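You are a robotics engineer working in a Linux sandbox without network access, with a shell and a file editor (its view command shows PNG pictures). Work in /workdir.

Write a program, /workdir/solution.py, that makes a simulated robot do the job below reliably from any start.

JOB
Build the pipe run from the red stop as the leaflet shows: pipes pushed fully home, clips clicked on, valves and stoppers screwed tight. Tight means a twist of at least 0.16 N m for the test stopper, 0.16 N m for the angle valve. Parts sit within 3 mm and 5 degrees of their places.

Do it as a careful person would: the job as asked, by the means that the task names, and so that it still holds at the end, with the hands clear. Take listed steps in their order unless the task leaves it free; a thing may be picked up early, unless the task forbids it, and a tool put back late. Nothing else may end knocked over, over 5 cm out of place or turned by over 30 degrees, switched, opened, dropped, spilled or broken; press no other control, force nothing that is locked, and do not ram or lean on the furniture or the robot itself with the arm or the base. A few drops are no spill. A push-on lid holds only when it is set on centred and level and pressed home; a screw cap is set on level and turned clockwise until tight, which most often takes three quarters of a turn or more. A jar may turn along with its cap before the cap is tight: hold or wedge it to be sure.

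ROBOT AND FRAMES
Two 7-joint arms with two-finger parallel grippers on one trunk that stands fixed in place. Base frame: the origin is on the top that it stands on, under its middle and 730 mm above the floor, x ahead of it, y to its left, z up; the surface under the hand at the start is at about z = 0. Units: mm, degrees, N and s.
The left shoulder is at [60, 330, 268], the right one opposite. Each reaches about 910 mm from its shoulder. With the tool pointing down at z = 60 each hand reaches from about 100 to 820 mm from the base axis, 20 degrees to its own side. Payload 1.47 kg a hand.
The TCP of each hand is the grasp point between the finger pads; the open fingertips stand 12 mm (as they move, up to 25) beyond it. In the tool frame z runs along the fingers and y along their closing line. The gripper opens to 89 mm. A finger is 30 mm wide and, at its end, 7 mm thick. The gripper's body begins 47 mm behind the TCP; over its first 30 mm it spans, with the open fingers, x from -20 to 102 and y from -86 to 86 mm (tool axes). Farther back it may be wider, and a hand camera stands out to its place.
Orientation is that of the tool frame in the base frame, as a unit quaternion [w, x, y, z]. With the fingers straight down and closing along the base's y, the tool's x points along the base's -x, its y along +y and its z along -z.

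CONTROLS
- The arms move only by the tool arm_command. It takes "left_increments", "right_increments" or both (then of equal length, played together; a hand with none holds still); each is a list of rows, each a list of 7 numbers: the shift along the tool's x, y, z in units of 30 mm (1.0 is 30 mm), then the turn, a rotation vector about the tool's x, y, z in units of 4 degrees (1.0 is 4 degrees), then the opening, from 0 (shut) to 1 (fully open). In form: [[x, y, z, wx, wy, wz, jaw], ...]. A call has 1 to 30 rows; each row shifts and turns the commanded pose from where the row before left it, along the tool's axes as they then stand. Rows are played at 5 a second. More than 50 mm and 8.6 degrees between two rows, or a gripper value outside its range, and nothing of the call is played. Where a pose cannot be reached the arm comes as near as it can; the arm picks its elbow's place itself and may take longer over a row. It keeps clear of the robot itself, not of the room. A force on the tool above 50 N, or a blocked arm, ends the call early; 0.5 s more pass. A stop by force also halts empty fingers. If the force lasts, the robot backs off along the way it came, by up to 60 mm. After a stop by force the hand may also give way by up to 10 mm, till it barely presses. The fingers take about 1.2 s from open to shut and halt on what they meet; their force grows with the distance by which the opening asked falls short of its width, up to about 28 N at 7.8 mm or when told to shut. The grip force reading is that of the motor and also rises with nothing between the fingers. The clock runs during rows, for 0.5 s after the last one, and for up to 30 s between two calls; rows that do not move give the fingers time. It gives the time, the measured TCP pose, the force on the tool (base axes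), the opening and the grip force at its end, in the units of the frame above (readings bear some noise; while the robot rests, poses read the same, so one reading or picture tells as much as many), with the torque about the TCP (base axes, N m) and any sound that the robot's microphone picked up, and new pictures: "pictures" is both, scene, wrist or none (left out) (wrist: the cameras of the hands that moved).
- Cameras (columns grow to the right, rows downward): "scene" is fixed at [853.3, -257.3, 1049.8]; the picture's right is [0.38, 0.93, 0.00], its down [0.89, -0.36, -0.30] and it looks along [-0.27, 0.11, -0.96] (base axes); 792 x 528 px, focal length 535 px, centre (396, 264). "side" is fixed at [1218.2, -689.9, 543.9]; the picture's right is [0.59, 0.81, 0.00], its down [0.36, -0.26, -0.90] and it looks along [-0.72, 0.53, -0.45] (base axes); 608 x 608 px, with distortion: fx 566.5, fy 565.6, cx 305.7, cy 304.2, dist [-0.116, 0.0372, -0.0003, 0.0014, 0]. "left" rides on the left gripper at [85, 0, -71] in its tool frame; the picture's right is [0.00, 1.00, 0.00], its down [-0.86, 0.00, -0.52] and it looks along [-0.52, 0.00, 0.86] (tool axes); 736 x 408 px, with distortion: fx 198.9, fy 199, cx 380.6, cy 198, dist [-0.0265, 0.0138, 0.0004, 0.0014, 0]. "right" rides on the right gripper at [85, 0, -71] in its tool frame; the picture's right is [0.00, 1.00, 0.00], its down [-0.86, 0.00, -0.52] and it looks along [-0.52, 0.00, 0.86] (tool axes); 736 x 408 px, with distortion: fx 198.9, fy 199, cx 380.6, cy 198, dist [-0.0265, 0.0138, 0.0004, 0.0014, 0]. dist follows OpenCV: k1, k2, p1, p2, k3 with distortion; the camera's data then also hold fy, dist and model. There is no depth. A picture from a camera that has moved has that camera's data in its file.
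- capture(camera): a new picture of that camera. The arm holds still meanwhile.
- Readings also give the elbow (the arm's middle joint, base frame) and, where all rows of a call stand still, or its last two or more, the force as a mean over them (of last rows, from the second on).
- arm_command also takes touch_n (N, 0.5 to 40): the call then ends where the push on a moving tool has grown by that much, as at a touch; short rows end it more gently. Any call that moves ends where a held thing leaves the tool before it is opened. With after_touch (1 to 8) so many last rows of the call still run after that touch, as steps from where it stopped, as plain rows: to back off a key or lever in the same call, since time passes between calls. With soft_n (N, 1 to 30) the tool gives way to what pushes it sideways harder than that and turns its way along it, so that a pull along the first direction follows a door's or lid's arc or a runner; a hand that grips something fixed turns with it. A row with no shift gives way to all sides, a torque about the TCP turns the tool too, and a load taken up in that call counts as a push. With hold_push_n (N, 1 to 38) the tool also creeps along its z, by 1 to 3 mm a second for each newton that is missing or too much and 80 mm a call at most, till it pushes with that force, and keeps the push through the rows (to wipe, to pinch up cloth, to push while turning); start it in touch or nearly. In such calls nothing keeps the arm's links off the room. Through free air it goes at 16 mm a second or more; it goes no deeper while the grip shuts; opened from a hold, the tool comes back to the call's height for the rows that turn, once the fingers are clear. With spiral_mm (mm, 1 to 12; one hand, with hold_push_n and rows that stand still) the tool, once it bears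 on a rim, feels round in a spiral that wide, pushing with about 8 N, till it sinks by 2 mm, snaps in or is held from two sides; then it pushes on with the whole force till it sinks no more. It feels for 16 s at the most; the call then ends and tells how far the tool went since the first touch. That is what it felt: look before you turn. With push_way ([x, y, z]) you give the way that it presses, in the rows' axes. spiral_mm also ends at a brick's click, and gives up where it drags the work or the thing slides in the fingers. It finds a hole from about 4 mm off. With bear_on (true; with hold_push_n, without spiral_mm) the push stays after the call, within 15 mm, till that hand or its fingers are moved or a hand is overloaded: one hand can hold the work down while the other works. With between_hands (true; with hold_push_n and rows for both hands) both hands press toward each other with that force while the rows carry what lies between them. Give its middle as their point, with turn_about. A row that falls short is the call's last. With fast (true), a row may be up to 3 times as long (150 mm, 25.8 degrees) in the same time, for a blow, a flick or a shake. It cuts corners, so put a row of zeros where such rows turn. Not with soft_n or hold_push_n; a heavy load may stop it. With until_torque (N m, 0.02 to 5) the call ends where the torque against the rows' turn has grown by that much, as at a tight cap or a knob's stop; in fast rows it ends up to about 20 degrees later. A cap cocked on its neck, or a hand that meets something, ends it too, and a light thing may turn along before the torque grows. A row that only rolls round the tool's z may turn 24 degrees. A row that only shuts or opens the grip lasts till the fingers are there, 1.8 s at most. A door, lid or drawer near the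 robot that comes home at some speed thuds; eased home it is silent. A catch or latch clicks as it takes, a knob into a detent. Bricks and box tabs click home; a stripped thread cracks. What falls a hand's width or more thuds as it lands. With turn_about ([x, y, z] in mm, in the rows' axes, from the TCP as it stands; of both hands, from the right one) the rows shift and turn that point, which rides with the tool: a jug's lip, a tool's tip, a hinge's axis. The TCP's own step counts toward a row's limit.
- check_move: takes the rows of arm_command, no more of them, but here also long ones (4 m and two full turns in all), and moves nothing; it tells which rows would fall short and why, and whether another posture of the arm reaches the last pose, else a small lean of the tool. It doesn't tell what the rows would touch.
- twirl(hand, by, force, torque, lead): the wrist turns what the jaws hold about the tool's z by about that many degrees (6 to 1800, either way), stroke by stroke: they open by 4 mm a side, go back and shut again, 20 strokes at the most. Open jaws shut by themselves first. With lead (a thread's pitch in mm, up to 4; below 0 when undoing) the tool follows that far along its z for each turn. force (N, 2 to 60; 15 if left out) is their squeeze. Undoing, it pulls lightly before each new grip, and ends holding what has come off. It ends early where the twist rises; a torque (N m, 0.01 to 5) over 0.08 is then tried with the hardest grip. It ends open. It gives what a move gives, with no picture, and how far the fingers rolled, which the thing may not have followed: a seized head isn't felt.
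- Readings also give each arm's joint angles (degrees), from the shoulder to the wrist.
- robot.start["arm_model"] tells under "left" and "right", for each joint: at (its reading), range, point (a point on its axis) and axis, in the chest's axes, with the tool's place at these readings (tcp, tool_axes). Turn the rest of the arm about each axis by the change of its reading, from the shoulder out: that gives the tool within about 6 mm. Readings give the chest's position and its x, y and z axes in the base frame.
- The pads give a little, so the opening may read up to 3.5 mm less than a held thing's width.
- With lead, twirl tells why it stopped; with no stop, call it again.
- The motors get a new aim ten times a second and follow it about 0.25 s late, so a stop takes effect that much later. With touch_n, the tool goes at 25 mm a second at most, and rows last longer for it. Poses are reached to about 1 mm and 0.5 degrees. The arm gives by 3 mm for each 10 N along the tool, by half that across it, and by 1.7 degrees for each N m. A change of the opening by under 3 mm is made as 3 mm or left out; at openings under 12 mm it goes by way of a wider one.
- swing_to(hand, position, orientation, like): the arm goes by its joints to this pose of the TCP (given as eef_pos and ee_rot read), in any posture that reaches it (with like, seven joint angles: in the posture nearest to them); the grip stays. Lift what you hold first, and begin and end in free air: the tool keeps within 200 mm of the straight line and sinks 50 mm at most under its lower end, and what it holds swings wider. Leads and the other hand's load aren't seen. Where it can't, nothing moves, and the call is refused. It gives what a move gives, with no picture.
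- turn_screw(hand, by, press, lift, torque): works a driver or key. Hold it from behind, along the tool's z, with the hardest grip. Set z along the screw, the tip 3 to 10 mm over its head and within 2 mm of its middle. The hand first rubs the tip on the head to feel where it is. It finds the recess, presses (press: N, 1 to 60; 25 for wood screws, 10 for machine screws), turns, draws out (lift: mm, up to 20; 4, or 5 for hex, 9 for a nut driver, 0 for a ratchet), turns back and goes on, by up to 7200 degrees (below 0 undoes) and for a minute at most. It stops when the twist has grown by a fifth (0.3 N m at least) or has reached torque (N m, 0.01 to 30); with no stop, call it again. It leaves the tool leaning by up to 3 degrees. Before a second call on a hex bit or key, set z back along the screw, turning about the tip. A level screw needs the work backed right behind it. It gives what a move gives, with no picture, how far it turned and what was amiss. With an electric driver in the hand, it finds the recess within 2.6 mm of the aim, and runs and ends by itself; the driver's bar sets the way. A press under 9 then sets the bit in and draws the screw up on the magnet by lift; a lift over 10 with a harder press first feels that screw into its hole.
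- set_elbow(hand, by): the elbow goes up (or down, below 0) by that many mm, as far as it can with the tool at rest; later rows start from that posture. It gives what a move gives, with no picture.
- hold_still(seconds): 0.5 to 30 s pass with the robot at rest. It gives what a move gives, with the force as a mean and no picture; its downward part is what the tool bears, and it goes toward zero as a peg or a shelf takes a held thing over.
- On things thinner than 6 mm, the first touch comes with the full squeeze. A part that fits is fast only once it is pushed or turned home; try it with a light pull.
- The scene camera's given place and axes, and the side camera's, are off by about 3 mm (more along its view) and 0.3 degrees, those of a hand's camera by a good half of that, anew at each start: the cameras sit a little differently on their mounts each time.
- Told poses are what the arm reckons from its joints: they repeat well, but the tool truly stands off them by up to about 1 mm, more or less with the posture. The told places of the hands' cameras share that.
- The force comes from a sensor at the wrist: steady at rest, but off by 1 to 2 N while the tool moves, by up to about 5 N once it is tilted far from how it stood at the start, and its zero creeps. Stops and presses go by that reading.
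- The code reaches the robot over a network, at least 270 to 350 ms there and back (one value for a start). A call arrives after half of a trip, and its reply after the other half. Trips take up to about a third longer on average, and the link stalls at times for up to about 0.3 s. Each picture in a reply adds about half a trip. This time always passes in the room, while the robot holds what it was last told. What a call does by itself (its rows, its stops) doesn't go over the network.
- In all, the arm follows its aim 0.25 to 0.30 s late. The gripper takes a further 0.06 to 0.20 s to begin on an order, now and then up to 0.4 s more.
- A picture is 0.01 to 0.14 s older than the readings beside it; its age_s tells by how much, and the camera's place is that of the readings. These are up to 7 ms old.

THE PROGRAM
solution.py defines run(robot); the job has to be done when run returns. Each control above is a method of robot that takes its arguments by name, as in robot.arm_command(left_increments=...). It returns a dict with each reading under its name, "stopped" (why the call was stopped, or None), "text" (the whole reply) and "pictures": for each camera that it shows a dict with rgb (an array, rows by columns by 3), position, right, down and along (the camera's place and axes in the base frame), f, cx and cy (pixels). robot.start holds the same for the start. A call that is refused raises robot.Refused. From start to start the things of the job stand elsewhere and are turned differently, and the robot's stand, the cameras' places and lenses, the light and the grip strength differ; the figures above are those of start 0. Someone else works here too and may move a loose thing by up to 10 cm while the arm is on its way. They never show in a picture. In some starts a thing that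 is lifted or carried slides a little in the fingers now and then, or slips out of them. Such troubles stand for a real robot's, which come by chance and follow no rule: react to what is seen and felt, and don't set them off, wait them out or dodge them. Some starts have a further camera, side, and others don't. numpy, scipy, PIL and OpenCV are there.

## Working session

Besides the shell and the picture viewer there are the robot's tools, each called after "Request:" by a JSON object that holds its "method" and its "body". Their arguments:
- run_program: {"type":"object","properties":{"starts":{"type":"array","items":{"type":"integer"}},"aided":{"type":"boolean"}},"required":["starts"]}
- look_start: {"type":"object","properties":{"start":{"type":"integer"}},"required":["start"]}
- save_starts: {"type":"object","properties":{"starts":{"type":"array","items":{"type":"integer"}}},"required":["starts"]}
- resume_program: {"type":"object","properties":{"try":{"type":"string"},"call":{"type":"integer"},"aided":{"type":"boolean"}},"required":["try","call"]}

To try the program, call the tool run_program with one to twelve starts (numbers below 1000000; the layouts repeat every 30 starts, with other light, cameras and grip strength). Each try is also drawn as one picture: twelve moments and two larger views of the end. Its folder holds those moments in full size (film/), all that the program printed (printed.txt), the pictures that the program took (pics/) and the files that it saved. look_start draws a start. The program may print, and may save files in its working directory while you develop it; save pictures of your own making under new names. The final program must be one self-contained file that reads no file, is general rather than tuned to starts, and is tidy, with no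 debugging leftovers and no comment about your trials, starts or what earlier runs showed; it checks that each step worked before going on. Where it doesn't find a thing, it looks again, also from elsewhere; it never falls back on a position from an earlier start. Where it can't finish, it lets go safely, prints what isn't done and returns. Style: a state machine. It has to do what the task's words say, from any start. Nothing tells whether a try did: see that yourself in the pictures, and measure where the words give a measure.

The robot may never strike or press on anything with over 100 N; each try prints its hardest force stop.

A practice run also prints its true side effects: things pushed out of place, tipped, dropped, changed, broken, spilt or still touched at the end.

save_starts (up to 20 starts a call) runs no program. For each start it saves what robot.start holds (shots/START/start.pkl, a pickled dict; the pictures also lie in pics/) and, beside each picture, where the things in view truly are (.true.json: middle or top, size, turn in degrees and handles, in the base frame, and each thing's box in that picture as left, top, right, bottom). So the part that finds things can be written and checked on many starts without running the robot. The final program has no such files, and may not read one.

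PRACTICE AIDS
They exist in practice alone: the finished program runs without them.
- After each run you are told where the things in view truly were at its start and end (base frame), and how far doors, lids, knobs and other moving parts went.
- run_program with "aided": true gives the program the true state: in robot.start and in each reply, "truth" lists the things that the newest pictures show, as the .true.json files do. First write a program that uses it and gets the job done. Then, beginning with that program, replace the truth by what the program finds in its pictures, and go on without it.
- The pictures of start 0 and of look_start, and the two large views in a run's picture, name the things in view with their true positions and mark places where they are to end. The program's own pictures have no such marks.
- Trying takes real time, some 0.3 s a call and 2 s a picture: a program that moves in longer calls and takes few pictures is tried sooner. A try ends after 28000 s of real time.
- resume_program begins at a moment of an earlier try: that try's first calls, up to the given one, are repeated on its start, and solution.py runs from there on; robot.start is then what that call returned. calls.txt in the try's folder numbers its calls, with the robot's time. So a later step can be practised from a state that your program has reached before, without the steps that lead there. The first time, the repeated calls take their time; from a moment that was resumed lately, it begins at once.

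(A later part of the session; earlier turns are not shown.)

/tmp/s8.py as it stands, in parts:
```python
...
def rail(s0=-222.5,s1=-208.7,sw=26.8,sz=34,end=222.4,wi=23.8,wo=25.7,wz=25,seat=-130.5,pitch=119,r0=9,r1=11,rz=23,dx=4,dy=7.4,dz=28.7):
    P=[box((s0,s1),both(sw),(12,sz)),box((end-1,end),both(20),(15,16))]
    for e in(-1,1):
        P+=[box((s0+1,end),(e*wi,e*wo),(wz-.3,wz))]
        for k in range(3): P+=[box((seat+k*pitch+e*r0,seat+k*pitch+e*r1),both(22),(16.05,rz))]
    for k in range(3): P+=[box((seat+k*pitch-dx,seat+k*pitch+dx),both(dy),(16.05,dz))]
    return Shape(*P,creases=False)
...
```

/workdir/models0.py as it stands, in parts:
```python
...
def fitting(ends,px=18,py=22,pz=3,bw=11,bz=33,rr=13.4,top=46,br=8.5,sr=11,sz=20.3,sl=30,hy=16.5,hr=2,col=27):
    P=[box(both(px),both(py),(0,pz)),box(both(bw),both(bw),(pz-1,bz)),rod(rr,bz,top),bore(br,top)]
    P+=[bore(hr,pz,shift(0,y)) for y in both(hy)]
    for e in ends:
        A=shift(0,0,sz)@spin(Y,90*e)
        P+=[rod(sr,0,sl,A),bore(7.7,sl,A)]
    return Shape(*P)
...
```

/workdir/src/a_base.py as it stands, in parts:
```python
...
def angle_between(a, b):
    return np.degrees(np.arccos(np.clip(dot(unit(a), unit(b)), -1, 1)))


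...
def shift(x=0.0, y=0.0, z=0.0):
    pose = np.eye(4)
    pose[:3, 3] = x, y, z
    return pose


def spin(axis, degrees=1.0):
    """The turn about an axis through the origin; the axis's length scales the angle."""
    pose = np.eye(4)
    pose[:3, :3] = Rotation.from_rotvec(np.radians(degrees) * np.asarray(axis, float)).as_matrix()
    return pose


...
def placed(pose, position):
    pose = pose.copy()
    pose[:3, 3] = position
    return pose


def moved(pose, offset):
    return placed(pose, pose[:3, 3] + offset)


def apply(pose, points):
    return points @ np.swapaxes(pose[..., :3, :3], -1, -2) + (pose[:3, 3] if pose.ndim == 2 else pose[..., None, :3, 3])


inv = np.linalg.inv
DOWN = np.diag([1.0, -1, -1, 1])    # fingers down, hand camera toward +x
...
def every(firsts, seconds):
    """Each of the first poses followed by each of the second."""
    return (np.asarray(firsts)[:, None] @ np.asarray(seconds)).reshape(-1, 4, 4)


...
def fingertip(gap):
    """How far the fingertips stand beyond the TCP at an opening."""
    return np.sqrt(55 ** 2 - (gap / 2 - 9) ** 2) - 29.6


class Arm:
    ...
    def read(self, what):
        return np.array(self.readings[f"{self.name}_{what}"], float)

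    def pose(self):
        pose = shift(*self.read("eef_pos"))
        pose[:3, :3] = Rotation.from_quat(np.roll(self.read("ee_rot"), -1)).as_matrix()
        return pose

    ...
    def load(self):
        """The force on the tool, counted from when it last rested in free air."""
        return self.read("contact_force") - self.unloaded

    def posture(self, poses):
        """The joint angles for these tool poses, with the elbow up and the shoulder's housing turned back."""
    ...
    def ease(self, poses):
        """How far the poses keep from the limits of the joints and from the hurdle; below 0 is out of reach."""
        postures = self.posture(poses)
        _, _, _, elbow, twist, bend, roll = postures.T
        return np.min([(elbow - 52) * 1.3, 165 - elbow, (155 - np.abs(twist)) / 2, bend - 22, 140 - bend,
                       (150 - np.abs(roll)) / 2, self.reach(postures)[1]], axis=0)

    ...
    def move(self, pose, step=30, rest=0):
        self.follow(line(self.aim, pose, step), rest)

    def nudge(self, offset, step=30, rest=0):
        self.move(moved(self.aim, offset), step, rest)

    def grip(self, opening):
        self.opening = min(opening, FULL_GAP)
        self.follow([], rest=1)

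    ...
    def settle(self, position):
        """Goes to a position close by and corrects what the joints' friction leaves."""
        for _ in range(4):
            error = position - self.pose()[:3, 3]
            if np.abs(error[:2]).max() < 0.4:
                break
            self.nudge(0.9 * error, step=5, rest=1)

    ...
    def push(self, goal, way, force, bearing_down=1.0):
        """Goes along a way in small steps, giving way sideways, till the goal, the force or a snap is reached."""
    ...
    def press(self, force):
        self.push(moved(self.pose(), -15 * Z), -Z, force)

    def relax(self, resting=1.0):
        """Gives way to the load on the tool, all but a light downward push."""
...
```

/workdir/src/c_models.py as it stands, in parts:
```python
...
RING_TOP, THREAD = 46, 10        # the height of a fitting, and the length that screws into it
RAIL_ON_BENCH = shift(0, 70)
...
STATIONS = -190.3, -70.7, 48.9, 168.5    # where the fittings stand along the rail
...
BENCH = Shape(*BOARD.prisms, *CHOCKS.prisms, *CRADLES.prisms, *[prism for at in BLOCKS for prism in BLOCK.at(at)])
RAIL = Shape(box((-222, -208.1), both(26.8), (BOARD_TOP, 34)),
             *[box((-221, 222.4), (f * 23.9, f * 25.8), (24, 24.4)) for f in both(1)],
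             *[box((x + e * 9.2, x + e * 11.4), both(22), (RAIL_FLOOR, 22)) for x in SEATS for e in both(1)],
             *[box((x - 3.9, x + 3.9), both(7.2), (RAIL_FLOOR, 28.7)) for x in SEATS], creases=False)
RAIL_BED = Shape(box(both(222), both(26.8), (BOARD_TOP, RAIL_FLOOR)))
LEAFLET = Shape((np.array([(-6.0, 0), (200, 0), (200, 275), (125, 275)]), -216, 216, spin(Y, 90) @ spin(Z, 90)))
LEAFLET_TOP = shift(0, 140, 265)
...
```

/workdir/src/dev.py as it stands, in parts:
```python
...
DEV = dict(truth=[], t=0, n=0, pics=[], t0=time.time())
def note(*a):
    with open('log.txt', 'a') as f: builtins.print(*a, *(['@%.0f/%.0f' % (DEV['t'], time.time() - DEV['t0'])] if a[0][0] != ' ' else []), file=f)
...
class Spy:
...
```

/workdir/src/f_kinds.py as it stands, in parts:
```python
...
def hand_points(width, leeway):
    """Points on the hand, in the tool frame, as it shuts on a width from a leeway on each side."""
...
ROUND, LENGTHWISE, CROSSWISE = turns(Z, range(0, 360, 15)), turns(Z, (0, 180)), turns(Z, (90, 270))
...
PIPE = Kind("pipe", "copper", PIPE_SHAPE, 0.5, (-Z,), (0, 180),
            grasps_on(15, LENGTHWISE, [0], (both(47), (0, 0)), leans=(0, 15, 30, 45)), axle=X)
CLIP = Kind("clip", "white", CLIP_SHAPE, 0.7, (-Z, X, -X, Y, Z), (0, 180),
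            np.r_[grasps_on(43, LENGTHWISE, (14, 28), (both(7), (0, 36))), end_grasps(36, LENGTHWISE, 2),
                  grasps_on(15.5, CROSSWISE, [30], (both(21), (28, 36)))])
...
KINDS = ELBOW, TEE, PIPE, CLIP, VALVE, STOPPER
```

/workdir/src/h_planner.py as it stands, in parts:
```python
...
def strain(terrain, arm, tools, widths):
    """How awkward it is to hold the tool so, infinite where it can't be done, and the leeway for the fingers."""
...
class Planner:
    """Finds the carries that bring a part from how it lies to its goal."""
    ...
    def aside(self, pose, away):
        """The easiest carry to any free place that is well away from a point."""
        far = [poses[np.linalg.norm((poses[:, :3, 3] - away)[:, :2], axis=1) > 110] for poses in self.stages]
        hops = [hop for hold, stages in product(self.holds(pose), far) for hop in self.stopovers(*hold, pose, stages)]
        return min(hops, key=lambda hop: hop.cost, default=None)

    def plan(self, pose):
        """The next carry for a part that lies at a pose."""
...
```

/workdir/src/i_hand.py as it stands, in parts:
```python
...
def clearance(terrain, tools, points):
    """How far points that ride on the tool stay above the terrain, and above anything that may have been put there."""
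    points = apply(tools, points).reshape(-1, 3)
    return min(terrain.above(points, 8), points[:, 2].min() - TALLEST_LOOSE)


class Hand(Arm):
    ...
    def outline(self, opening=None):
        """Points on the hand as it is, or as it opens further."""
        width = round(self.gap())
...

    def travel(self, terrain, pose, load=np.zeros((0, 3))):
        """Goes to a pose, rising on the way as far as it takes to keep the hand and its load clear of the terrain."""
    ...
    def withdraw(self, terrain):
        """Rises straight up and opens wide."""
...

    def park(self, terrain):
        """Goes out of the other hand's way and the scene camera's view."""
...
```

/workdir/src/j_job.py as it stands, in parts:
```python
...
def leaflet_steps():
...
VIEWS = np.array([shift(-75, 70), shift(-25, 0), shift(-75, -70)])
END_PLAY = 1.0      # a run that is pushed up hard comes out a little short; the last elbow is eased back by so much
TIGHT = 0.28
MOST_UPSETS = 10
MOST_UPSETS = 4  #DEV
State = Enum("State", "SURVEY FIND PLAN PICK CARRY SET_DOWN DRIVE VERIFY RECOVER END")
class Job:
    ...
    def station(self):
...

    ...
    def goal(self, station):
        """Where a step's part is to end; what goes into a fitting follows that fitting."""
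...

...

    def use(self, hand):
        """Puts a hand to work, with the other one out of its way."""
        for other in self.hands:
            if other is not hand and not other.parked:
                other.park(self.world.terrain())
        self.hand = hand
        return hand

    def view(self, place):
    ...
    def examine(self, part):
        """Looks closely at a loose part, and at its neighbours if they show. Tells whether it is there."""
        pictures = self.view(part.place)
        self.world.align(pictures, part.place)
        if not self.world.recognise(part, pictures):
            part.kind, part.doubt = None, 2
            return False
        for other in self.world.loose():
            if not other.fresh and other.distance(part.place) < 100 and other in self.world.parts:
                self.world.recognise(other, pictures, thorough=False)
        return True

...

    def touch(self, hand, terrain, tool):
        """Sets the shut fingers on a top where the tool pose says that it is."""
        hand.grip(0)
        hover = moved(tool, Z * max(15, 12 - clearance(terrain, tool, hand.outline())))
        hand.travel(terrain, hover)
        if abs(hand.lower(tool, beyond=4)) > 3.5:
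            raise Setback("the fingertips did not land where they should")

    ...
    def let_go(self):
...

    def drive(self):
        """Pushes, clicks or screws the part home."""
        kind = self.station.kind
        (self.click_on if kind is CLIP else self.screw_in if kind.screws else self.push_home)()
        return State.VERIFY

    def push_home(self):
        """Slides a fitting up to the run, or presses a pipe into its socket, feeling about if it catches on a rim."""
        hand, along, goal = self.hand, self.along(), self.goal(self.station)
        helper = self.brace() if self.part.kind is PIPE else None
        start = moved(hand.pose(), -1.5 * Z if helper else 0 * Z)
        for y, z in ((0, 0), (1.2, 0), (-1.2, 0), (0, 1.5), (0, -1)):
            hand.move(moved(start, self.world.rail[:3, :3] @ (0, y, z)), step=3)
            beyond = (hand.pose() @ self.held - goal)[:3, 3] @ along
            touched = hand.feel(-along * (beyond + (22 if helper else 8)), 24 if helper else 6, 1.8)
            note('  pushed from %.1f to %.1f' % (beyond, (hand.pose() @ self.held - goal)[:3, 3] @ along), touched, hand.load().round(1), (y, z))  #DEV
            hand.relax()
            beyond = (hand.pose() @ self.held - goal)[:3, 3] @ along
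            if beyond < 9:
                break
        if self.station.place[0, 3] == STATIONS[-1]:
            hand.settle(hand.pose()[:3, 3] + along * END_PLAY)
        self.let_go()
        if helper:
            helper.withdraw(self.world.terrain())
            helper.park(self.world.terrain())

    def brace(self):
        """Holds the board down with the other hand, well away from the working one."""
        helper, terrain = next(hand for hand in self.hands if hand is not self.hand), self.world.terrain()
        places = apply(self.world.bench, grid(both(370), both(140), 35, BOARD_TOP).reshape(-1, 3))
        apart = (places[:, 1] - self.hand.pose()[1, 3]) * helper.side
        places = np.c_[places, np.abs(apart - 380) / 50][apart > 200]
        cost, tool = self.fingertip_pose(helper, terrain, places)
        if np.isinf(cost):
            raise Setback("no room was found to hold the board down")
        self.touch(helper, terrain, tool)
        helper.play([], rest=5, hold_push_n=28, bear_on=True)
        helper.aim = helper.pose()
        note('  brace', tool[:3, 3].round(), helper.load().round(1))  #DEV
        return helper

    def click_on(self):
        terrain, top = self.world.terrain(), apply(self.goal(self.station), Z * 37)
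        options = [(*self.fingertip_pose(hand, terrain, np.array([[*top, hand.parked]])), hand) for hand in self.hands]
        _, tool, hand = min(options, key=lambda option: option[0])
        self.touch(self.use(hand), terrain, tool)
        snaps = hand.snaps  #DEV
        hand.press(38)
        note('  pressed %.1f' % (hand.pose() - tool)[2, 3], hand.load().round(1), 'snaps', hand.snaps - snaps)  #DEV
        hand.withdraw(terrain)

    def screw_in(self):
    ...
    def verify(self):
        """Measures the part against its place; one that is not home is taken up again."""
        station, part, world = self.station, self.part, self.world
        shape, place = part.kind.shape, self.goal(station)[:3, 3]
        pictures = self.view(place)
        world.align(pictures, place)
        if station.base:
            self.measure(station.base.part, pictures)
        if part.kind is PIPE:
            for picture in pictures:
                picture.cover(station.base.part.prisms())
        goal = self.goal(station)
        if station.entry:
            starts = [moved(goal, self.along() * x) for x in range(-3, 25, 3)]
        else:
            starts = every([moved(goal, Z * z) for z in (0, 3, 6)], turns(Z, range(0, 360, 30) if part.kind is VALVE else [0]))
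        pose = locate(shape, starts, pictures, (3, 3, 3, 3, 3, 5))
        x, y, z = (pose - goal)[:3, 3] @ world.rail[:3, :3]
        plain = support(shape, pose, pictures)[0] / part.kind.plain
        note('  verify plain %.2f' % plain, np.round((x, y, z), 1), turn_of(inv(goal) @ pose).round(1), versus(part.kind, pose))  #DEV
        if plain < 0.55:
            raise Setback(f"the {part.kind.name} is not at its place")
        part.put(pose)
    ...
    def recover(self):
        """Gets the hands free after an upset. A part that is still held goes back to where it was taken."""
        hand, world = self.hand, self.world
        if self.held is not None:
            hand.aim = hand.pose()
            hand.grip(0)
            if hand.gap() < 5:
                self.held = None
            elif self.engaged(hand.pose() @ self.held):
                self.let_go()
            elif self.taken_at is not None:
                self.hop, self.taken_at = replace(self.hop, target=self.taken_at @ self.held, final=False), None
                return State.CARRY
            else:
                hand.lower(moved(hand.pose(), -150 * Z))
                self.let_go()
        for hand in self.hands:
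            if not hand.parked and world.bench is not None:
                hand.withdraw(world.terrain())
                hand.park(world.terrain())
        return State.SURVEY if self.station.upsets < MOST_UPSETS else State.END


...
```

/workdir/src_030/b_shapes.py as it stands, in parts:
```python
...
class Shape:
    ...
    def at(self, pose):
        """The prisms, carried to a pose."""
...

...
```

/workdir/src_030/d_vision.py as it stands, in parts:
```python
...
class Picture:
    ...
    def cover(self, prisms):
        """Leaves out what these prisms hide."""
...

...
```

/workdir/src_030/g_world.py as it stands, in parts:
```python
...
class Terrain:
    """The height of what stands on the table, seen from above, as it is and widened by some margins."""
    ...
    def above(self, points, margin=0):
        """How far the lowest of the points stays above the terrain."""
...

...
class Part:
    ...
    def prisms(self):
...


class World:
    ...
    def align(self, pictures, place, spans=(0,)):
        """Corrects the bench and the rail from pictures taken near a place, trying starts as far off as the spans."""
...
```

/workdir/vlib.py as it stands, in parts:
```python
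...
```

```bash
cd /workdir; export OMP_NUM_THREADS=1 OPENBLAS_NUM_THREADS=1; cat > /tmp/s20.py <<'E'
import sys,time,resource; sys.path.insert(0,'/workdir')
t0=time.time()
from dv import *
R=pickle.load(open('/workdir/layouts.pkl','rb')); K={k.name:k for k in KINDS}; LF=pickle.load(open('/workdir/leaflets.pkl','rb'))
class A(Arm):
    def __init__(s,n,sd): s.name=n; s.shoulder=np.array([60,330.*sd,268]); s.side=sd; s.mirror=np.diag([1,-sd,1,1]); s.hurdle=None
arms=[A('left',1),A('right',-1)]
ST=[(s.kind,s.place,s.entry) for s in leaflet_steps()]
if __name__=='__main__':
  for s in map(int,sys.argv[1:]):
    Wb,L,Lf=R[s]; Lf=LF.get(s,Lf); L=[[K[n],P,False] for n,P in L]; rail=Wb@RAIL_ON_BENCH; txt=''; t0=time.time(); tm=0
    for a in arms: a.hurdle=Lf@LEAFLET_TOP
    def planner(part,goal,e): return Planner(arms,Terrain(BENCH.at(Wb)+RAIL.at(rail)+RAIL_BED.at(rail)+LEAFLET.at(Lf)+[p for l in L if l is not part for p in l[0].shape.at(l[1])]),Wb,part[0],goal,e*Y,np.zeros)
    for kind,g,e in ST:
        txt+=' '+kind.name[0]+':'; last=None
        for n in range(7):
            c=sorted([l for l in L if l[0] is kind and not l[2]],key=lambda l:(l is not last,np.linalg.norm((l[1]-rail@g)[:2,3])))
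            for part in c:
                t2=time.time(); pl=planner(part,rail@g,e); h=pl.plan(part[1]); tm=max(tm,time.time()-t2)
                if h: last=part; break
                txt+='x'
            else:
                b=c[0]
                for part in sorted([l for l in L if l is not b and not l[2]],key=lambda l:np.linalg.norm(l[1][:3,3]-b[1][:3,3])):
                    if np.linalg.norm(part[1][:3,3]-b[1][:3,3])>110: h=None; break
                    pl=planner(part,part[1],0); h=pl.aside(part[1],b[1][:3,3])
                    if h: txt+='[clear %s]'%part[0].name; break
            if h is None: txt+='FAIL(%d %d)'%tuple(apply(inv(Wb),b[1][:3,3])[:2]); b[1]=rail@g; b[2]=True; break
            lw=strain(pl.terrain,h.arm,(part[1]@h.grasp['pose'])[None],h.grasp['width'][None])[1][0]
            txt+=h.arm.name[0].upper()+('%.0f'%h.cost if n==0 else '')+('n' if lw<6 else '')+('<%d>'%h.grasp['width'] if h.grasp['width']!=part[0].grasps['width'][0] else '')
            if kind is PIPE: t=h.target@h.grasp['pose']; txt+='(%d%s)'%(angle_between(t[:3,2],-Z)+.5,'+-'[int(t[1,0]<0)])
            part[1]=h.target
            if h.final: part[1]=rail@g; part[2]=True; break
    print(s,txt,'%.0fs'%(time.time()-t0),flush=True)
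E
(python /tmp/s20.py $(seq 0 2 29) > /tmp/a.txt 2>&1 & python /tmp/s20.py $(seq 1 2 29) > /tmp/b.txt 2>&1; wait); cat /tmp/a.txt /tmp/b.txt | sort -n
```

```text
0  e:R3 p:L5(30+) t:R2 p:L4(15+) t:L2 p:L4(15+) e:R3 c:R19R c:R5 c:R19L v:L19nL v:R26<62>RL s:R20RR s:L19RL 41s
1  e:R4 p:L4(15+) t:R2 p:L4(15+) t:L3 p:L4(15+) e:L3 c:R22RR c:L13L c:L7 v:R17nR v:L17nL s:R23<44>RR s:L12L 23s
2  e:R6 p:L5(30+) t:R3 p:L4(15+) t:L2 p:L4(15+) e:R3 c:R20R c:R13L c:L27n<36>R v:R25RR v:L15L s:R21RR s:R11L 28s
3  e:R3 p:xL4(15+) t:R3 p:xL4(15+) t:L3 p:x[clear clip]R2(0-)L(15+) e:L3 c:R5 c:L15R c:R14R v:R26<62>RR v:L27LL s:R12R s:R12L 18s
4  e:L3 p:L4(15+) t:R3 p:L4(15+) t:L3 p:L4(15+) e:L2 c:R14L c:L14L c:L19L v:R25RR v:L30nLL s:R12R s:L23<44>LL 30s
5  e:R6 p:L4(15+) t:R3 p:L4(15+) t:L3 p:L4(15+) e:R2 c:R21<36>L c:L13L c:L12L v:R26<62>RR v:L13L s:R21RR s:L12L 26s
6  e:R3 p:L4(15+) t:R2 p:L4(15+) t:L3 p:L4(15+) e:R2 c:R19RR c:L14L c:R7 v:R17nR v:L25<62>LL s:R13R s:L13L 16s
7  e:R3 p:L4(15+) t:L2 p:L4(15+) t:R2 p:L4(15+) e:R6 c:R18RR c:R17nR c:L12L v:R17nR v:L17nL s:R12R s:L23RL 25s
8  e:L3 p:L4(15+) t:R3 p:L4(15+) t:L2 p:L4(15+) e:R3 c:R5 c:L15L c:L6 v:L26LR v:L28nLL s:R13R s:L20RL 27s
9  e:R4 p:L4(15+) t:L2 p:L4(15+) t:R3 p:L4(15+) e:L7 c:R6 c:R5 c:L7 v:R17nR v:L26LL s:R14R s:L12L 13s
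10  e:L3 p:L4(15+) t:R2 p:L4(15+) t:L2 p:L4(15+) e:R3 c:R12R c:L13R c:L5 v:R17nR v:L13L s:R16R s:L13L 14s
11  e:L3 p:L4(15+) t:R3 p:L4(15+) t:L6 p:L4(15+) e:L6 c:R11R c:L12L c:L19L v:L17nR v:R18R s:R13R s:L20LL 24s
12  e:L3 p:L4(15+) t:R2 p:L4(15+) t:L3 p:L4(15+) e:L3 c:L12L c:L14L c:R20L v:L18nL v:R27RL s:R20RR s:L15nL 30s
13  e:L2 p:L4(15+) t:R2 p:L4(15+) t:L3 p:L4(15+) e:L13R c:R20RL c:L18R c:R9 v:L17nL v:R26<62>LR s:L13R s:L20nL 21s
14  e:R3 p:L4(15+) t:R3 p:L4(15+) t:L3 p:L4(15+) e:L3 c:L15L c:L14L c:L20R v:R13R v:L26RL s:R12R s:L22LL 27s
15  e:R3 p:L4(15+) t:R2 p:L4(15+) t:L3 p:L4(15+) e:R2 c:R7 c:R19L c:R10 v:R14R v:L26LL s:R13R s:L20RL 31s
16  e:R6 p:L4(15+) t:R2 p:L4(15+) t:L3 p:L4(15+) e:R2 c:R12R c:L19R c:L7 v:R25<62>LR v:L27<62>LL s:R13R s:L14L 21s
17  e:L5 p:L4(15+) t:R2 p:L4(15+) t:L3 p:L4(15+) e:R3 c:R12R c:R11R c:L7 v:L26RR v:R17nR s:R22RR s:L13L 26s
18  e:R3 p:L4(15+) t:R3 p:L4(15+) t:L3 p:L4(15+) e:L4 c:R6 c:L7 c:R8 v:L17nR v:R18nR s:R13R s:L13L 10s
19  e:L2 p:L4(15+) t:R6 p:L4(15+) t:L3 p:L4(15+) e:L5 c:L5 c:R6 c:L7 v:R18nR v:x[clear stopper]L2LLL s:R13R s:L12L 14s
20  e:R3 p:L4(15+) t:R2 p:L4(15+) t:L3 p:L4(15+) e:R3 c:R19L c:R14L c:R12R v:L18nL v:R26<62>RL s:R12R s:L12L 20s
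21  e:L2 p:L4(15+) t:L2 p:L4(15+) t:R3 p:L4(15+) e:L3 c:R7n c:L16L c:L5 v:R18nR v:L16L s:R12R s:L13L 12s
22  e:L3 p:L4(15+) t:R2 p:L4(15+) t:L3 p:L4(15+) e:L3 c:R6 c:R19L c:R8 v:R25LR v:L26LL s:R13R s:L20LL 31s
23  e:L3 p:L4(15+) t:L3 p:L5(15+) t:R3 p:L4(15+) e:L3 c:L20L c:L22R c:L13L v:L16R v:L18L s:R22<44>LR s:L13L 28s
24  e:R3 p:L4(15+) t:R3 p:L4(15+) t:L3 p:L4(15+) e:L3 c:L6 c:L8 c:L20LL v:R19nR v:L17nL s:R19LR s:L28RL 41s
25  e:R3 p:L4(15+) t:R2 p:L4(15+) t:L2 p:L4(15+) e:R5 c:R18LL c:R6 c:L19L v:R26LR v:R27<62>LR s:R15R s:L12L 25s
26  e:L2 p:L4(15+) t:R3 p:xL4(15+) t:L6 p:x[clear clip]L2(0-)L(15+) e:L3 c:R5 c:L13L c:L7 v:R17nR v:L30<27>LL s:R13R s:L13L 16s
27  e:R3 p:L5(15+) t:R3 p:L4(15+) t:L3 p:L4(15+) e:R3 c:R20R c:L13R c:R6 v:R26<62>RR v:L31<62>RL s:L13R s:L23RL 31s
28  e:L3 p:L4(15+) t:R2 p:L4(15+) t:L6 p:L4(15+) e:L3 c:R13R c:R19L c:L23<36>L v:R14R v:L26<62>RL s:L16R s:L13L 22s
29  e:R3 p:L4(15+) t:R3 p:L4(15+) t:L2 p:L4(15+) e:R4 c:L6 c:L9 c:L5 v:R30<27>LR v:R14L s:R20RR s:L13L 24s
```

```bash
cd /workdir; export OMP_NUM_THREADS=1 OPENBLAS_NUM_THREADS=1; cat > /tmp/s21.py <<'E'
import sys; sys.path.insert(0,'/tmp'); sys.argv=sys.argv[:1]
from s20 import *
r=arms[1]
for s in (0,5,1,7,13,26,24):
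    Wb,L,Lf=R[s]; Lf=LF.get(s,Lf); rail=Wb@RAIL_ON_BENCH; r.hurdle=Lf@LEAFLET_TOP
    T=Terrain(BENCH.at(Wb)+RAIL.at(rail)+LEAFLET.at(Lf)+[p for n,P in L for p in K[n].shape.at(P)])
    for x in STATIONS[:3]:
        out=[]
        for lean,side,head in product((45,),(1,-1),(-20,0,20)):
            tool=rail@shift(x+2,0,62)@spin(Z,head)@spin(Y,-lean)@spin(Z,90*side)@DOWN@shift(0,0,-fingertip(0)); tool=moved(tool,5*Z)
            out.append('%d/%d'%(r.ease(tool[None])[0],T.above(apply(tool,hand_points(0,0)[60:]),8)))
        print(s,int(Wb[1,3]),int(x),out, r.posture(tool).round())
E
python /tmp/s21.py
```

```text
0 -120 -190 ['10/30', '14/32', '18/30', '21/39', '34/39', '41/39'] [ 17.  28. -38. 117.  48.  84. -67.]
0 -120 -70 ['8/39', '10/50', '13/39', '17/51', '28/53', '41/49'] [ 18.  20. -22. 123.  51.  71. -56.]
0 -120 48 ['6/39', '7/50', '9/39', '11/51', '27/53', '42/49'] [ 33.  22. -22. 122.  61.  65. -49.]
5 -70 -190 ['9/30', '12/32', '16/30', '18/39', '29/39', '24/39'] [ 17.  23. -31. 120.  49.  78. -62.]
5 -70 -70 ['7/39', '8/50', '11/39', '16/51', '28/53', '34/49'] [ 25.  20. -22. 124.  56.  68. -53.]
5 -70 48 ['6/39', '5/50', '7/39', '8/51', '24/53', '40/49'] [ 39.  24. -21. 119.  65.  62. -46.]
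1 -20 -190 ['8/30', '10/32', '13/30', '17/39', '28/39', '42/39'] [ 17.  21. -23. 123.  50.  73. -58.]
1 -20 -70 ['7/39', '7/50', '10/39', '12/51', '28/53', '42/49'] [ 31.  21. -22. 123.  60.  66. -50.]
1 -20 48 ['4/39', '4/50', '6/39', '6/51', '22/53', '38/49'] [ 44.  27. -21. 115.  68.  61. -42.]
7 30 -190 ['8/30', '9/32', '12/30', '17/39', '28/39', '41/39'] [ 22.  20. -22. 124.  54.  69. -54.]
7 30 -70 ['6/39', '6/50', '8/39', '9/51', '25/53', '41/49'] [ 37.  23. -21. 120.  64.  63. -47.]
7 30 48 ['2/39', '2/50', '4/39', '3/51', '20/53', '37/49'] [ 48.  30. -21. 110.  71.  59. -39.]
13 80 -190 ['7/30', '8/32', '10/30', '14/39', '29/39', '41/39'] [ 29.  21. -22. 123.  58.  67. -51.]
13 80 -70 ['5/39', '5/50', '6/39', '7/51', '23/53', '39/49'] [ 42.  26. -21. 117.  67.  61. -44.]
13 80 48 ['0/39', '0/50', '2/39', '1/51', '18/53', '35/49'] [ 52.  34. -20. 104.  73.  58. -34.]
26 80 -190 ['7/30', '8/32', '10/30', '14/39', '29/39', '41/39'] [ 29.  21. -22. 123.  58.  67. -51.]
26 80 -70 ['5/39', '5/50', '6/39', '7/51', '23/53', '39/49'] [ 42.  26. -21. 117.  67.  61. -44.]
26 80 48 ['0/39', '0/50', '2/39', '1/51', '18/53', '35/49'] [ 52.  34. -20. 104.  73.  58. -34.]
24 80 -190 ['7/30', '8/32', '10/30', '14/39', '29/39', '41/39'] [ 29.  21. -22. 123.  58.  67. -51.]
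24 80 -70 ['5/39', '5/50', '6/39', '7/51', '23/53', '39/49'] [ 42.  26. -21. 117.  67.  61. -44.]
24 80 48 ['0/39', '0/50', '2/39', '1/51', '18/53', '35/49'] [ 52.  34. -20. 104.  73.  58. -34.]
```

```bash
cd /workdir; python - <<'E'
import re
f='src/j_job.py'
s=open(f).read()
def sub(a,b):
    global s
    assert s.count(a)==1,a; s=s.replace(a,b)
a=s.index('    def drive(self):'); b=s.index('    def click_on(self):')
s=s[:a]+'''    def drive(self):
        """Pushes, clicks or screws the part home."""
        kind = self.station.kind
        if kind is CLIP:
            self.click_on()
        elif kind.screws:
            self.screw_in()
        elif kind is PIPE:
            self.hold_down(self.station.base.part)
            self.push_home(PUSH_FIT, beyond=5)
            self.stand_back()
            self.let_go()
        else:
            self.push_home(SLIDE_FIT, beyond=-STOP_PLAY if self.station is self.stations[0] else 4)
            self.let_go()
        return State.VERIFY

    def push_home(self, force, beyond):
        """Pushes the held part toward the red stop, at most so far beyond its place; feels about if it catches on a rim."""
        hand, along = self.hand, self.along()
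        home = self.hop.target @ inv(self.held)
        home[2, 3] = hand.pose()[2, 3]
        for y, z in (0, 0), (1.5, 0), (-1.5, 0), (0, 2.5), (2, 2.5), (-2, 2.5), (3, 0), (-3, 0):
            aim = moved(home, self.world.rail[:3, :3] @ (-beyond, y, z))
            hand.settle(aim[:3, 3] + along * ((hand.pose() - aim)[:3, 3] @ along + 2.5 * bool(y or z)))
            hand.push(aim, -along, force)
            note('  pushed to', ((hand.pose() - home)[:3, 3] @ self.world.rail[:3, :3]).round(1), hand.load().round(1), (y, z))  #DEV
            hand.relax()
            note('  relaxed', ((hand.pose() - home)[:3, 3] @ self.world.rail[:3, :3]).round(1), hand.load().round(1), self.helper().load().round(1))  #DEV
            if (hand.pose() - home)[:3, 3] @ along < 9:
                break

    def hold_down(self, fitting):
        """Presses on a fitting with the other hand's shut fingers, so that neither it tips nor the board slides."""
        helper = self.helper()
        tip = placed(self.world.rail, apply(fitting.pose, Z * RING_TOP)) @ shift(6, 0, 5) @ spin(Y, -45)
        tools = tip @ CROSSWISE @ DOWN @ shift(z=-fingertip(0))
        self.touch(helper, self.world.terrain(self.part), tools[helper.ease(tools).argmax()], -SIDESTEP * self.along())
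        helper.press(HOLD_DOWN)
        note('  holding', helper.pose()[:3, 3], helper.load().round(1))  #DEV

    def stand_back(self):
        """Takes the other hand out of the way."""
        helper, terrain = self.helper(), self.world.terrain(self.part)
        if not helper.parked:
            helper.relax(resting=0)
            helper.nudge(20 * Z, step=10)
            helper.nudge(SIDESTEP * helper.side * Y)
            helper.withdraw(terrain)
            helper.park(terrain)

'''+s[b:]
sub('''END_PLAY = 1.0      # a run that is pushed up hard comes out a little short; the last elbow is eased back by so much
TIGHT = 0.28
''','''STOP_PLAY = 0.5     # the first elbow is left so far from the red stop; the first pipe's push closes the gap
SIDESTEP = 60
SLIDE_FIT, PUSH_FIT, HOLD_DOWN, CLICK_FIT = 4, 38, 28, 38       # the most force for each
TIGHT = 0.28
''')
sub('hand.press(38)','hand.press(CLICK_FIT)')
sub('''    def touch(self, hand, terrain, tool):
        """Sets the shut fingers on a top where the tool pose says that it is."""
        hand.grip(0)
        hover = moved(tool, Z * max(15, 12 - clearance(terrain, tool, hand.outline())))
        hand.travel(terrain, hover)
''','''    def touch(self, hand, terrain, tool, coming_from=0 * X):
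        """Sets the shut fingers on a top where the tool pose says that it is."""
        hand.grip(0)
        hover = moved(tool, Z * max(15, 12 - clearance(terrain, tool, hand.outline())))
        hand.travel(terrain, moved(hover, coming_from))
        hand.move(hover, step=15, rest=1)
''')
sub('''    def use(self, hand):
        """Puts a hand to work, with the other one out of its way."""
        for other in self.hands:
            if other is not hand and not other.parked:
                other.park(self.world.terrain())
        self.hand = hand
        return hand
''','''    def helper(self):
        return next(hand for hand in self.hands if hand is not self.hand)

    def use(self, hand):
        """Puts a hand to work, with the other one out of its way."""
        self.hand = hand
        if not self.helper().parked:
            self.helper().park(self.world.terrain())
        return hand
''')
sub('''        shape, place = part.kind.shape, self.goal(station)[:3, 3]
''','''        shape, place = part.kind.shape, self.goal(station)[:3, 3] + self.along() * 22 * (part.kind is PIPE)
''')
sub('''            starts = [moved(goal, self.along() * x) for x in range(-3, 25, 3)]
''','''            skews = [shift(-47) @ spin((0, *skew)) @ shift(47) for skew in product((0, -2.5), (0, -2.5, 2.5))]
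            starts = every([moved(goal, self.along() * x) for x in range(-3, 25, 3)], skews if part.kind is PIPE else skews[:1])
''')
sub('''        hand, world = self.hand, self.world
        if self.held is not None:
            hand.aim = hand.pose()
''','''        hand, world = self.hand, self.world
        if self.held is not None:
            hand.aim = hand.pose()
            self.stand_back()
''')
sub('''        self.world.align(pictures, part.place)
        if not self''','''        self.world.align(pictures, part.place)
        for picture, other in product(pictures, self.world.parts):
            picture.cover(other.prisms() if other.fitted else [])
        if not self''')
open(f,'w').write(s)
E
cat > /tmp/short.py <<'E'

class Short(Job):
    def find(self):
        if len(self.todo) <= 7: return State.END
        return super().find()
def run(robot):
    Short(Spy(robot)).run()
E
./mk /tmp/short.py
```

```text
(no output)
```

Request:
{"method": "run_program", "body": {"starts": [26,22,3,0,13,5], "aided": true}}

```text
start 26: the program ran to its end; ended at 1217 s after 754 calls; force stops 0; side effects: none; picture: runs/036_start26/film.png
truly, at the start (base frame, mm): brass elbow middle [382.0, -111.0, 35.0], turned -12.0 degrees; copper pipe middle [560.0, -55.0, 27.0], turned 90.0 degrees; brass tee middle [635.0, -14.0, 35.0], turned 70.0 degrees; copper pipe middle [560.0, 80.0, 27.0], turned 90.0 degrees; brass tee middle [552.0, 499.0, 30.0], turned 121.0 degrees; copper pipe middle [560.0, 215.0, 27.0], turned 90.0 degrees; brass elbow middle [369.0, 327.0, 35.0], turned -91.0 degrees; pipe clip middle [673.0, 185.0, 20.0], turned -132.0 degrees; pipe clip middle [691.0, 242.0, 20.0], turned -148.0 degrees; pipe clip middle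 [595.0, 98.0, 20.0], turned -174.0 degrees; test stopper middle [564.0, -298.0, 26.0], turned 127.0 degrees; angle valve middle [451.0, -306.0, 25.0], turned -173.0 degrees; angle valve middle [421.0, 488.0, 19.0], turned 146.0 degrees; test stopper middle [518.0, 397.0, 26.0], turned 46.0 degrees; mounting rail middle [465.0, 80.0, 23.0], turned 90.0 degrees; pipe run job board middle [535.0, 80.0, 14.0], turned 90.0 degrees
truly, at the end (base frame, mm): brass elbow middle [466.0, -108.0, 39.0], turned 90.0 degrees; copper pipe middle [466.0, -54.0, 36.0], turned 90.0 degrees; brass tee middle [466.0, 6.0, 39.0], turned 90.0 degrees; copper pipe middle [465.0, 185.0, 36.0], turned -90.0 degrees; brass tee middle [465.0, 125.0, 39.0], turned 90.0 degrees; copper pipe middle [465.0, 65.0, 36.0], turned -90.0 degrees; brass elbow middle [465.0, 238.0, 39.0], turned -90.0 degrees; pipe clip middle [672.0, 183.0, 20.0], turned -137.0 degrees; pipe clip middle [691.0, 240.0, 20.0], turned -152.0 degrees; pipe clip middle [664.0, 78.0, 20.0], turned -177.0 degrees; test stopper middle [564.0, -301.0, 26.0], turned 127.0 degrees; angle valve middle [451.0, -308.0, 25.0], turned -172.0 degrees; angle valve middle [421.0, 487.0, 19.0], turned 147.0 degrees; test stopper middle [518.0, 394.0, 26.0], turned 46.0 degrees; mounting rail middle [466.0, 76.0, 23.0], turned 90.0 degrees; pipe run job board middle [535.0, 77.0, 14.0], turned 90.0 degrees
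truly, parts that move: kitchen scale tare button slides from 0 (shut) to 2 (open) mm: -0 at the start, -0 to -0 on the way, -0 at the end
pipe 3: the pipe is not home
Not done: clip 1, clip 2, clip 3, valve on tee 1, valve on tee 2, stopper on elbow 1, stopper on elbow 2

start 22: the program ran to its end; ended at 983 s after 639 calls; force stops 0; side effects: none; picture: runs/036_start22/film.png
truly, at the start (base frame, mm): brass elbow middle [398.0, -224.0, 35.0], turned -77.0 degrees; copper pipe middle [560.0, -105.0, 27.0], turned 90.0 degrees; brass tee middle [537.0, -356.0, 35.0], turned -70.0 degrees; copper pipe middle [560.0, 30.0, 27.0], turned 90.0 degrees; brass tee middle [409.0, 452.0, 29.0], turned 6.0 degrees; copper pipe middle [560.0, 165.0, 27.0], turned 90.0 degrees; brass elbow middle [481.0, 310.0, 35.0], turned -5.0 degrees; pipe clip middle [674.0, -43.0, 20.0], turned -178.0 degrees; pipe clip middle [624.0, -15.0, 20.0], turned 75.0 degrees; pipe clip middle [659.0, 183.0, 20.0], turned 7.0 degrees; test stopper middle [655.0, -144.0, 26.0], turned -125.0 degrees; angle valve middle [696.0, -321.0, 25.0], turned 91.0 degrees; angle valve middle [520.0, 437.0, 20.0], turned 135.0 degrees; test stopper middle [669.0, 390.0, 26.0], turned 15.0 degrees; leaflet middle [216.0, 39.0, 133.0], turned 83.0 degrees; mounting rail middle [465.0, 30.0, 23.0], turned 90.0 degrees
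truly, at the end (base frame, mm): brass elbow middle [465.0, -156.0, 39.0], turned 90.0 degrees; copper pipe middle [465.0, -103.0, 36.0], turned 90.0 degrees; brass tee middle [466.0, -25.0, 43.0], turned -90.0 degrees; copper pipe middle [465.0, 35.0, 38.0], turned -90.0 degrees; brass tee middle [465.0, 95.0, 39.0], turned -90.0 degrees; copper pipe middle [561.0, 164.0, 26.0], turned 90.0 degrees; brass elbow middle [481.0, 309.0, 35.0], turned -5.0 degrees; pipe clip middle [674.0, -44.0, 20.0], turned -178.0 degrees; pipe clip middle [624.0, -16.0, 20.0], turned 72.0 degrees; pipe clip middle [659.0, 182.0, 20.0], turned 7.0 degrees; test stopper middle [652.0, -143.0, 26.0], turned 153.0 degrees; angle valve middle [696.0, -322.0, 25.0], turned 92.0 degrees; angle valve middle [521.0, 437.0, 20.0], turned 134.0 degrees; test stopper middle [668.0, 392.0, 26.0], turned 96.0 degrees; kitchen scale tare button middle [255.0, 784.0, 49.0], slid to -0.0 (shut 0.0, open 2.0)
truly, parts that move: kitchen scale tare button slides from 0 (shut) to 2 (open) mm: -0 at the start, -0 to -0 on the way, -0 at the end
tee 2: the tee is not home
tee 2: the tee is not home
tee 2: row 1 steps farther than a row can; nothing moved
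tee 2: the tee is not home
Not done: tee 2, pipe 3, elbow 2, clip 1, clip 2, clip 3, valve on tee 1, valve on tee 2, stopper on elbow 1, stopper on elbow 2

start 3: the program ran to its end; ended at 1785 s after 1141 calls; force stops 0; side effects: none; picture: runs/036_start3/film.png
truly, at the start (base frame, mm): brass elbow middle [418.0, -296.0, 35.0], turned 175.0 degrees; copper pipe middle [560.0, -155.0, 27.0], turned 90.0 degrees; brass tee middle [671.0, -118.0, 35.0], turned -131.0 degrees; copper pipe middle [560.0, -20.0, 27.0], turned 90.0 degrees; brass tee middle [528.0, 322.0, 35.0], turned -150.0 degrees; copper pipe middle [560.0, 115.0, 27.0], turned 90.0 degrees; brass elbow middle [387.0, 288.0, 35.0], turned -49.0 degrees; pipe clip middle [702.0, -190.0, 20.0], turned -29.0 degrees; pipe clip middle [589.0, 199.0, 20.0], turned 171.0 degrees; pipe clip middle [594.0, -167.0, 20.0], turned 14.0 degrees; test stopper middle [651.0, -362.0, 26.0], turned -137.0 degrees; angle valve middle [565.0, -386.0, 25.0], turned -89.0 degrees; angle valve middle [695.0, 295.0, 25.0], turned 77.0 degrees; test stopper middle [646.0, 122.0, 26.0], turned -177.0 degrees; leaflet middle [213.0, 38.0, 133.0], turned 98.0 degrees; mounting rail middle [465.0, -20.0, 23.0], turned 90.0 degrees
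truly, at the end (base frame, mm): brass elbow middle [466.0, -207.0, 39.0], turned 90.0 degrees; copper pipe middle [466.0, 85.0, 36.0], turned 90.0 degrees; brass tee middle [466.0, -94.0, 39.0], turned -90.0 degrees; copper pipe middle [466.0, -153.0, 36.0], turned -90.0 degrees; brass tee middle [465.0, 26.0, 39.0], turned -90.0 degrees; copper pipe middle [466.0, -34.0, 36.0], turned -90.0 degrees; brass elbow middle [466.0, 151.0, 39.0], turned -90.0 degrees; pipe clip middle [702.0, -191.0, 20.0], turned -36.0 degrees; pipe clip middle [589.0, 198.0, 20.0], turned 176.0 degrees; pipe clip middle [666.0, -152.0, 20.0], turned -74.0 degrees; test stopper middle [651.0, -363.0, 26.0], turned -136.0 degrees; angle valve middle [566.0, -388.0, 25.0], turned -89.0 degrees; angle valve middle [695.0, 294.0, 25.0], turned 77.0 degrees; test stopper middle [646.0, 120.0, 26.0], turned -177.0 degrees; kitchen scale middle [200.0, 820.0, 39.0], turned 0.0 degrees
truly, parts that move: kitchen scale tare button slides from 0 (shut) to 2 (open) mm: -0 at the start, -0 to -0 on the way, -0 at the end
elbow 2: the elbow is not home
elbow 2: the elbow is not home
elbow 2: the elbow is not home
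elbow 2: the elbow is not home
Not done: elbow 2, clip 1, clip 2, clip 3, valve on tee 1, valve on tee 2, stopper on elbow 1, stopper on elbow 2

start 0: the program ran to its end; ended at 905 s after 583 calls; force stops 1, the hardest at 62 N; side effects: none; picture: runs/036_start0/film.png
truly, at the start (base frame, mm): brass elbow middle [370.0, -380.0, 35.0], turned 13.0 degrees; copper pipe middle [560.0, -255.0, 27.0], turned 90.0 degrees; brass tee middle [503.0, -506.0, 35.0], turned 10.0 degrees; copper pipe middle [560.0, -120.0, 27.0], turned 90.0 degrees; brass tee middle [565.0, 242.0, 35.0], turned 109.0 degrees; copper pipe middle [560.0, 15.0, 27.0], turned 90.0 degrees; brass elbow middle [417.0, 151.0, 35.0], turned 90.0 degrees; pipe clip middle [555.0, -343.0, 20.0], turned -6.0 degrees; pipe clip middle [640.0, -80.0, 20.0], turned -64.0 degrees; pipe clip middle [680.0, -262.0, 20.0], turned 159.0 degrees; test stopper middle [697.0, -187.0, 26.0], turned 73.0 degrees; angle valve middle [693.0, -387.0, 25.0], turned -13.0 degrees; angle valve middle [701.0, -108.0, 25.0], turned -77.0 degrees; test stopper middle [681.0, 144.0, 26.0], turned -55.0 degrees; mounting rail middle [465.0, -120.0, 23.0], turned 90.0 degrees; pipe run job board middle [535.0, -120.0, 14.0], turned 90.0 degrees
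truly, at the end (base frame, mm): brass elbow middle [478.0, -190.0, 34.0], turned 93.0 degrees; copper pipe middle [472.0, -137.0, 34.0], turned 92.0 degrees; brass tee middle [473.0, -59.0, 34.0], turned 93.0 degrees; copper pipe middle [466.0, 2.0, 30.0], turned 94.0 degrees; brass tee middle [572.0, 238.0, 35.0], turned 111.0 degrees; copper pipe middle [575.0, 11.0, 26.0], turned 92.0 degrees; brass elbow middle [427.0, 142.0, 35.0], turned 92.0 degrees; pipe clip middle [580.0, -347.0, 20.0], turned -153.0 degrees; pipe clip middle [658.0, -81.0, 20.0], turned -146.0 degrees; pipe clip middle [702.0, -262.0, 20.0], turned -167.0 degrees; test stopper middle [717.0, -186.0, 26.0], turned 75.0 degrees; angle valve middle [720.0, -386.0, 25.0], turned -11.0 degrees; angle valve middle [719.0, -108.0, 25.0], turned -76.0 degrees; test stopper middle [690.0, 145.0, 26.0], turned -53.0 degrees; kitchen scale tare button middle [255.0, 634.0, 49.0], slid to -0.0 (shut 0.0, open 2.0); kitchen scale middle [200.0, 720.0, 39.0], turned 0.0 degrees
truly, parts that move: kitchen scale tare button slides from 0 (shut) to 2 (open) mm: -0 at the start, -0 to -0 on the way, -0 at the end
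pipe 2: the pipe is not home
pipe 2: stopped (left hand): the force on the tool passed its limit at 62 N (the readings are from after the stop); the commanded pose is now the measured one
pipe 2: the fingers did not shut on the pipe as planned
pipe 2: the pipe is not home
Not done: pipe 2, tee 2, pipe 3, elbow 2, clip 1, clip 2, clip 3, valve on tee 1, valve on tee 2, stopper on elbow 1, stopper on elbow 2

start 13: the program ran to its end; ended at 1026 s after 634 calls; force stops 0; side effects: none; picture: runs/036_start13/film.png
truly, at the start (base frame, mm): brass elbow middle [372.0, -238.0, 35.0], turned 119.0 degrees; copper pipe middle [560.0, -55.0, 27.0], turned 90.0 degrees; brass tee middle [545.0, -244.0, 35.0], turned 60.0 degrees; copper pipe middle [560.0, 80.0, 27.0], turned 90.0 degrees; brass tee middle [677.0, 442.0, 35.0], turned 77.0 degrees; copper pipe middle [561.0, 215.0, 27.0], turned 90.0 degrees; brass elbow middle [341.0, 365.0, 32.0], turned -7.0 degrees; pipe clip middle [674.0, -28.0, 20.0], turned -152.0 degrees; pipe clip middle [685.0, -90.0, 20.0], turned 63.0 degrees; pipe clip middle [651.0, 102.0, 20.0], turned 126.0 degrees; test stopper middle [465.0, -320.0, 25.0], turned 7.0 degrees; angle valve middle [696.0, -213.0, 25.0], turned 157.0 degrees; angle valve middle [662.0, 260.0, 25.0], turned 56.0 degrees; test stopper middle [520.0, 260.0, 26.0], turned -177.0 degrees; mounting rail middle [465.0, 80.0, 23.0], turned 90.0 degrees; leaflet middle [239.0, 83.0, 133.0], turned 91.0 degrees
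truly, at the end (base frame, mm): brass elbow middle [465.0, -108.0, 39.0], turned 90.0 degrees; copper pipe middle [465.0, -54.0, 36.0], turned -90.0 degrees; brass tee middle [465.0, 6.0, 39.0], turned 90.0 degrees; copper pipe middle [465.0, 65.0, 36.0], turned -90.0 degrees; brass tee middle [465.0, 125.0, 39.0], turned 90.0 degrees; copper pipe middle [465.0, 185.0, 36.0], turned -90.0 degrees; brass elbow middle [466.0, 239.0, 39.0], turned -90.0 degrees; pipe clip middle [674.0, -30.0, 20.0], turned -157.0 degrees; pipe clip middle [685.0, -92.0, 20.0], turned 81.0 degrees; pipe clip middle [651.0, 100.0, 20.0], turned 135.0 degrees; test stopper middle [465.0, -322.0, 25.0], turned 7.0 degrees; angle valve middle [696.0, -216.0, 25.0], turned 157.0 degrees; angle valve middle [662.0, 258.0, 25.0], turned 57.0 degrees; test stopper middle [520.0, 258.0, 26.0], turned -177.0 degrees; mounting rail middle [466.0, 77.0, 23.0], turned 90.0 degrees; leaflet middle [239.0, 83.0, 133.0], turned 91.0 degrees
truly, parts that move: kitchen scale tare button slides from 0 (shut) to 2 (open) mm: -0 at the start, -0 to -0 on the way, -0 at the end
Not done: clip 1, clip 2, clip 3, valve on tee 1, valve on tee 2, stopper on elbow 1, stopper on elbow 2

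start 5: the program ran to its end; ended at 605 s after 392 calls; force stops 0; side effects: none; picture: runs/036_start5/film.png
truly, at the start (base frame, mm): brass elbow middle [394.0, -391.0, 35.0], turned -85.0 degrees; copper pipe middle [560.0, -205.0, 27.0], turned 90.0 degrees; brass tee middle [575.0, -336.0, 35.0], turned -92.0 degrees; copper pipe middle [560.0, -70.0, 27.0], turned 90.0 degrees; brass tee middle [677.0, 311.0, 35.0], turned 93.0 degrees; copper pipe middle [560.0, 65.0, 27.0], turned 90.0 degrees; brass elbow middle [425.0, 205.0, 35.0], turned 34.0 degrees; pipe clip middle [643.0, -188.0, 20.0], turned 24.0 degrees; pipe clip middle [678.0, 34.0, 20.0], turned -128.0 degrees; pipe clip middle [644.0, 188.0, 20.0], turned -112.0 degrees; test stopper middle [699.0, -353.0, 26.0], turned -121.0 degrees; angle valve middle [642.0, -235.0, 25.0], turned 75.0 degrees; angle valve middle [443.0, 337.0, 20.0], turned 52.0 degrees; test stopper middle [585.0, 190.0, 26.0], turned 24.0 degrees; mounting rail middle [465.0, -70.0, 23.0], turned 90.0 degrees; pipe run job board middle [535.0, -70.0, 14.0], turned 90.0 degrees
truly, at the end (base frame, mm): brass elbow middle [465.0, -256.0, 39.0], turned 90.0 degrees; copper pipe middle [465.0, -200.0, 38.0], turned 90.0 degrees; brass tee middle [575.0, -337.0, 35.0], turned -92.0 degrees; copper pipe middle [561.0, -71.0, 26.0], turned 90.0 degrees; brass tee middle [677.0, 310.0, 35.0], turned 93.0 degrees; copper pipe middle [561.0, 64.0, 26.0], turned 90.0 degrees; brass elbow middle [425.0, 204.0, 35.0], turned 34.0 degrees; pipe clip middle [643.0, -189.0, 20.0], turned 24.0 degrees; pipe clip middle [678.0, 33.0, 20.0], turned -127.0 degrees; pipe clip middle [644.0, 187.0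, 20.0], turned -110.0 degrees; test stopper middle [699.0, -354.0, 26.0], turned -121.0 degrees; angle valve middle [642.0, -236.0, 25.0], turned 76.0 degrees; angle valve middle [446.0, 338.0, 18.0], turned 31.0 degrees; test stopper middle [585.0, 189.0, 26.0], turned 24.0 degrees; kitchen scale tare button middle [255.0, 684.0, 49.0], slid to -0.0 (shut 0.0, open 2.0); kitchen scale middle [200.0, 770.0, 39.0], turned 0.0 degrees
truly, parts that move: kitchen scale tare button slides from 0 (shut) to 2 (open) mm: -0 at the start, -0 to -0 on the way, -0 at the end
pipe 1: the pipe is not home
pipe 1: no grasp was found
pipe 1: no grasp was found
pipe 1: the pipe is not home
Not done: pipe 1, tee 1, pipe 2, tee 2, pipe 3, elbow 2, clip 1, clip 2, clip 3, valve on tee 1, valve on tee 2, stopper on elbow 1, stopper on elbow 2
```

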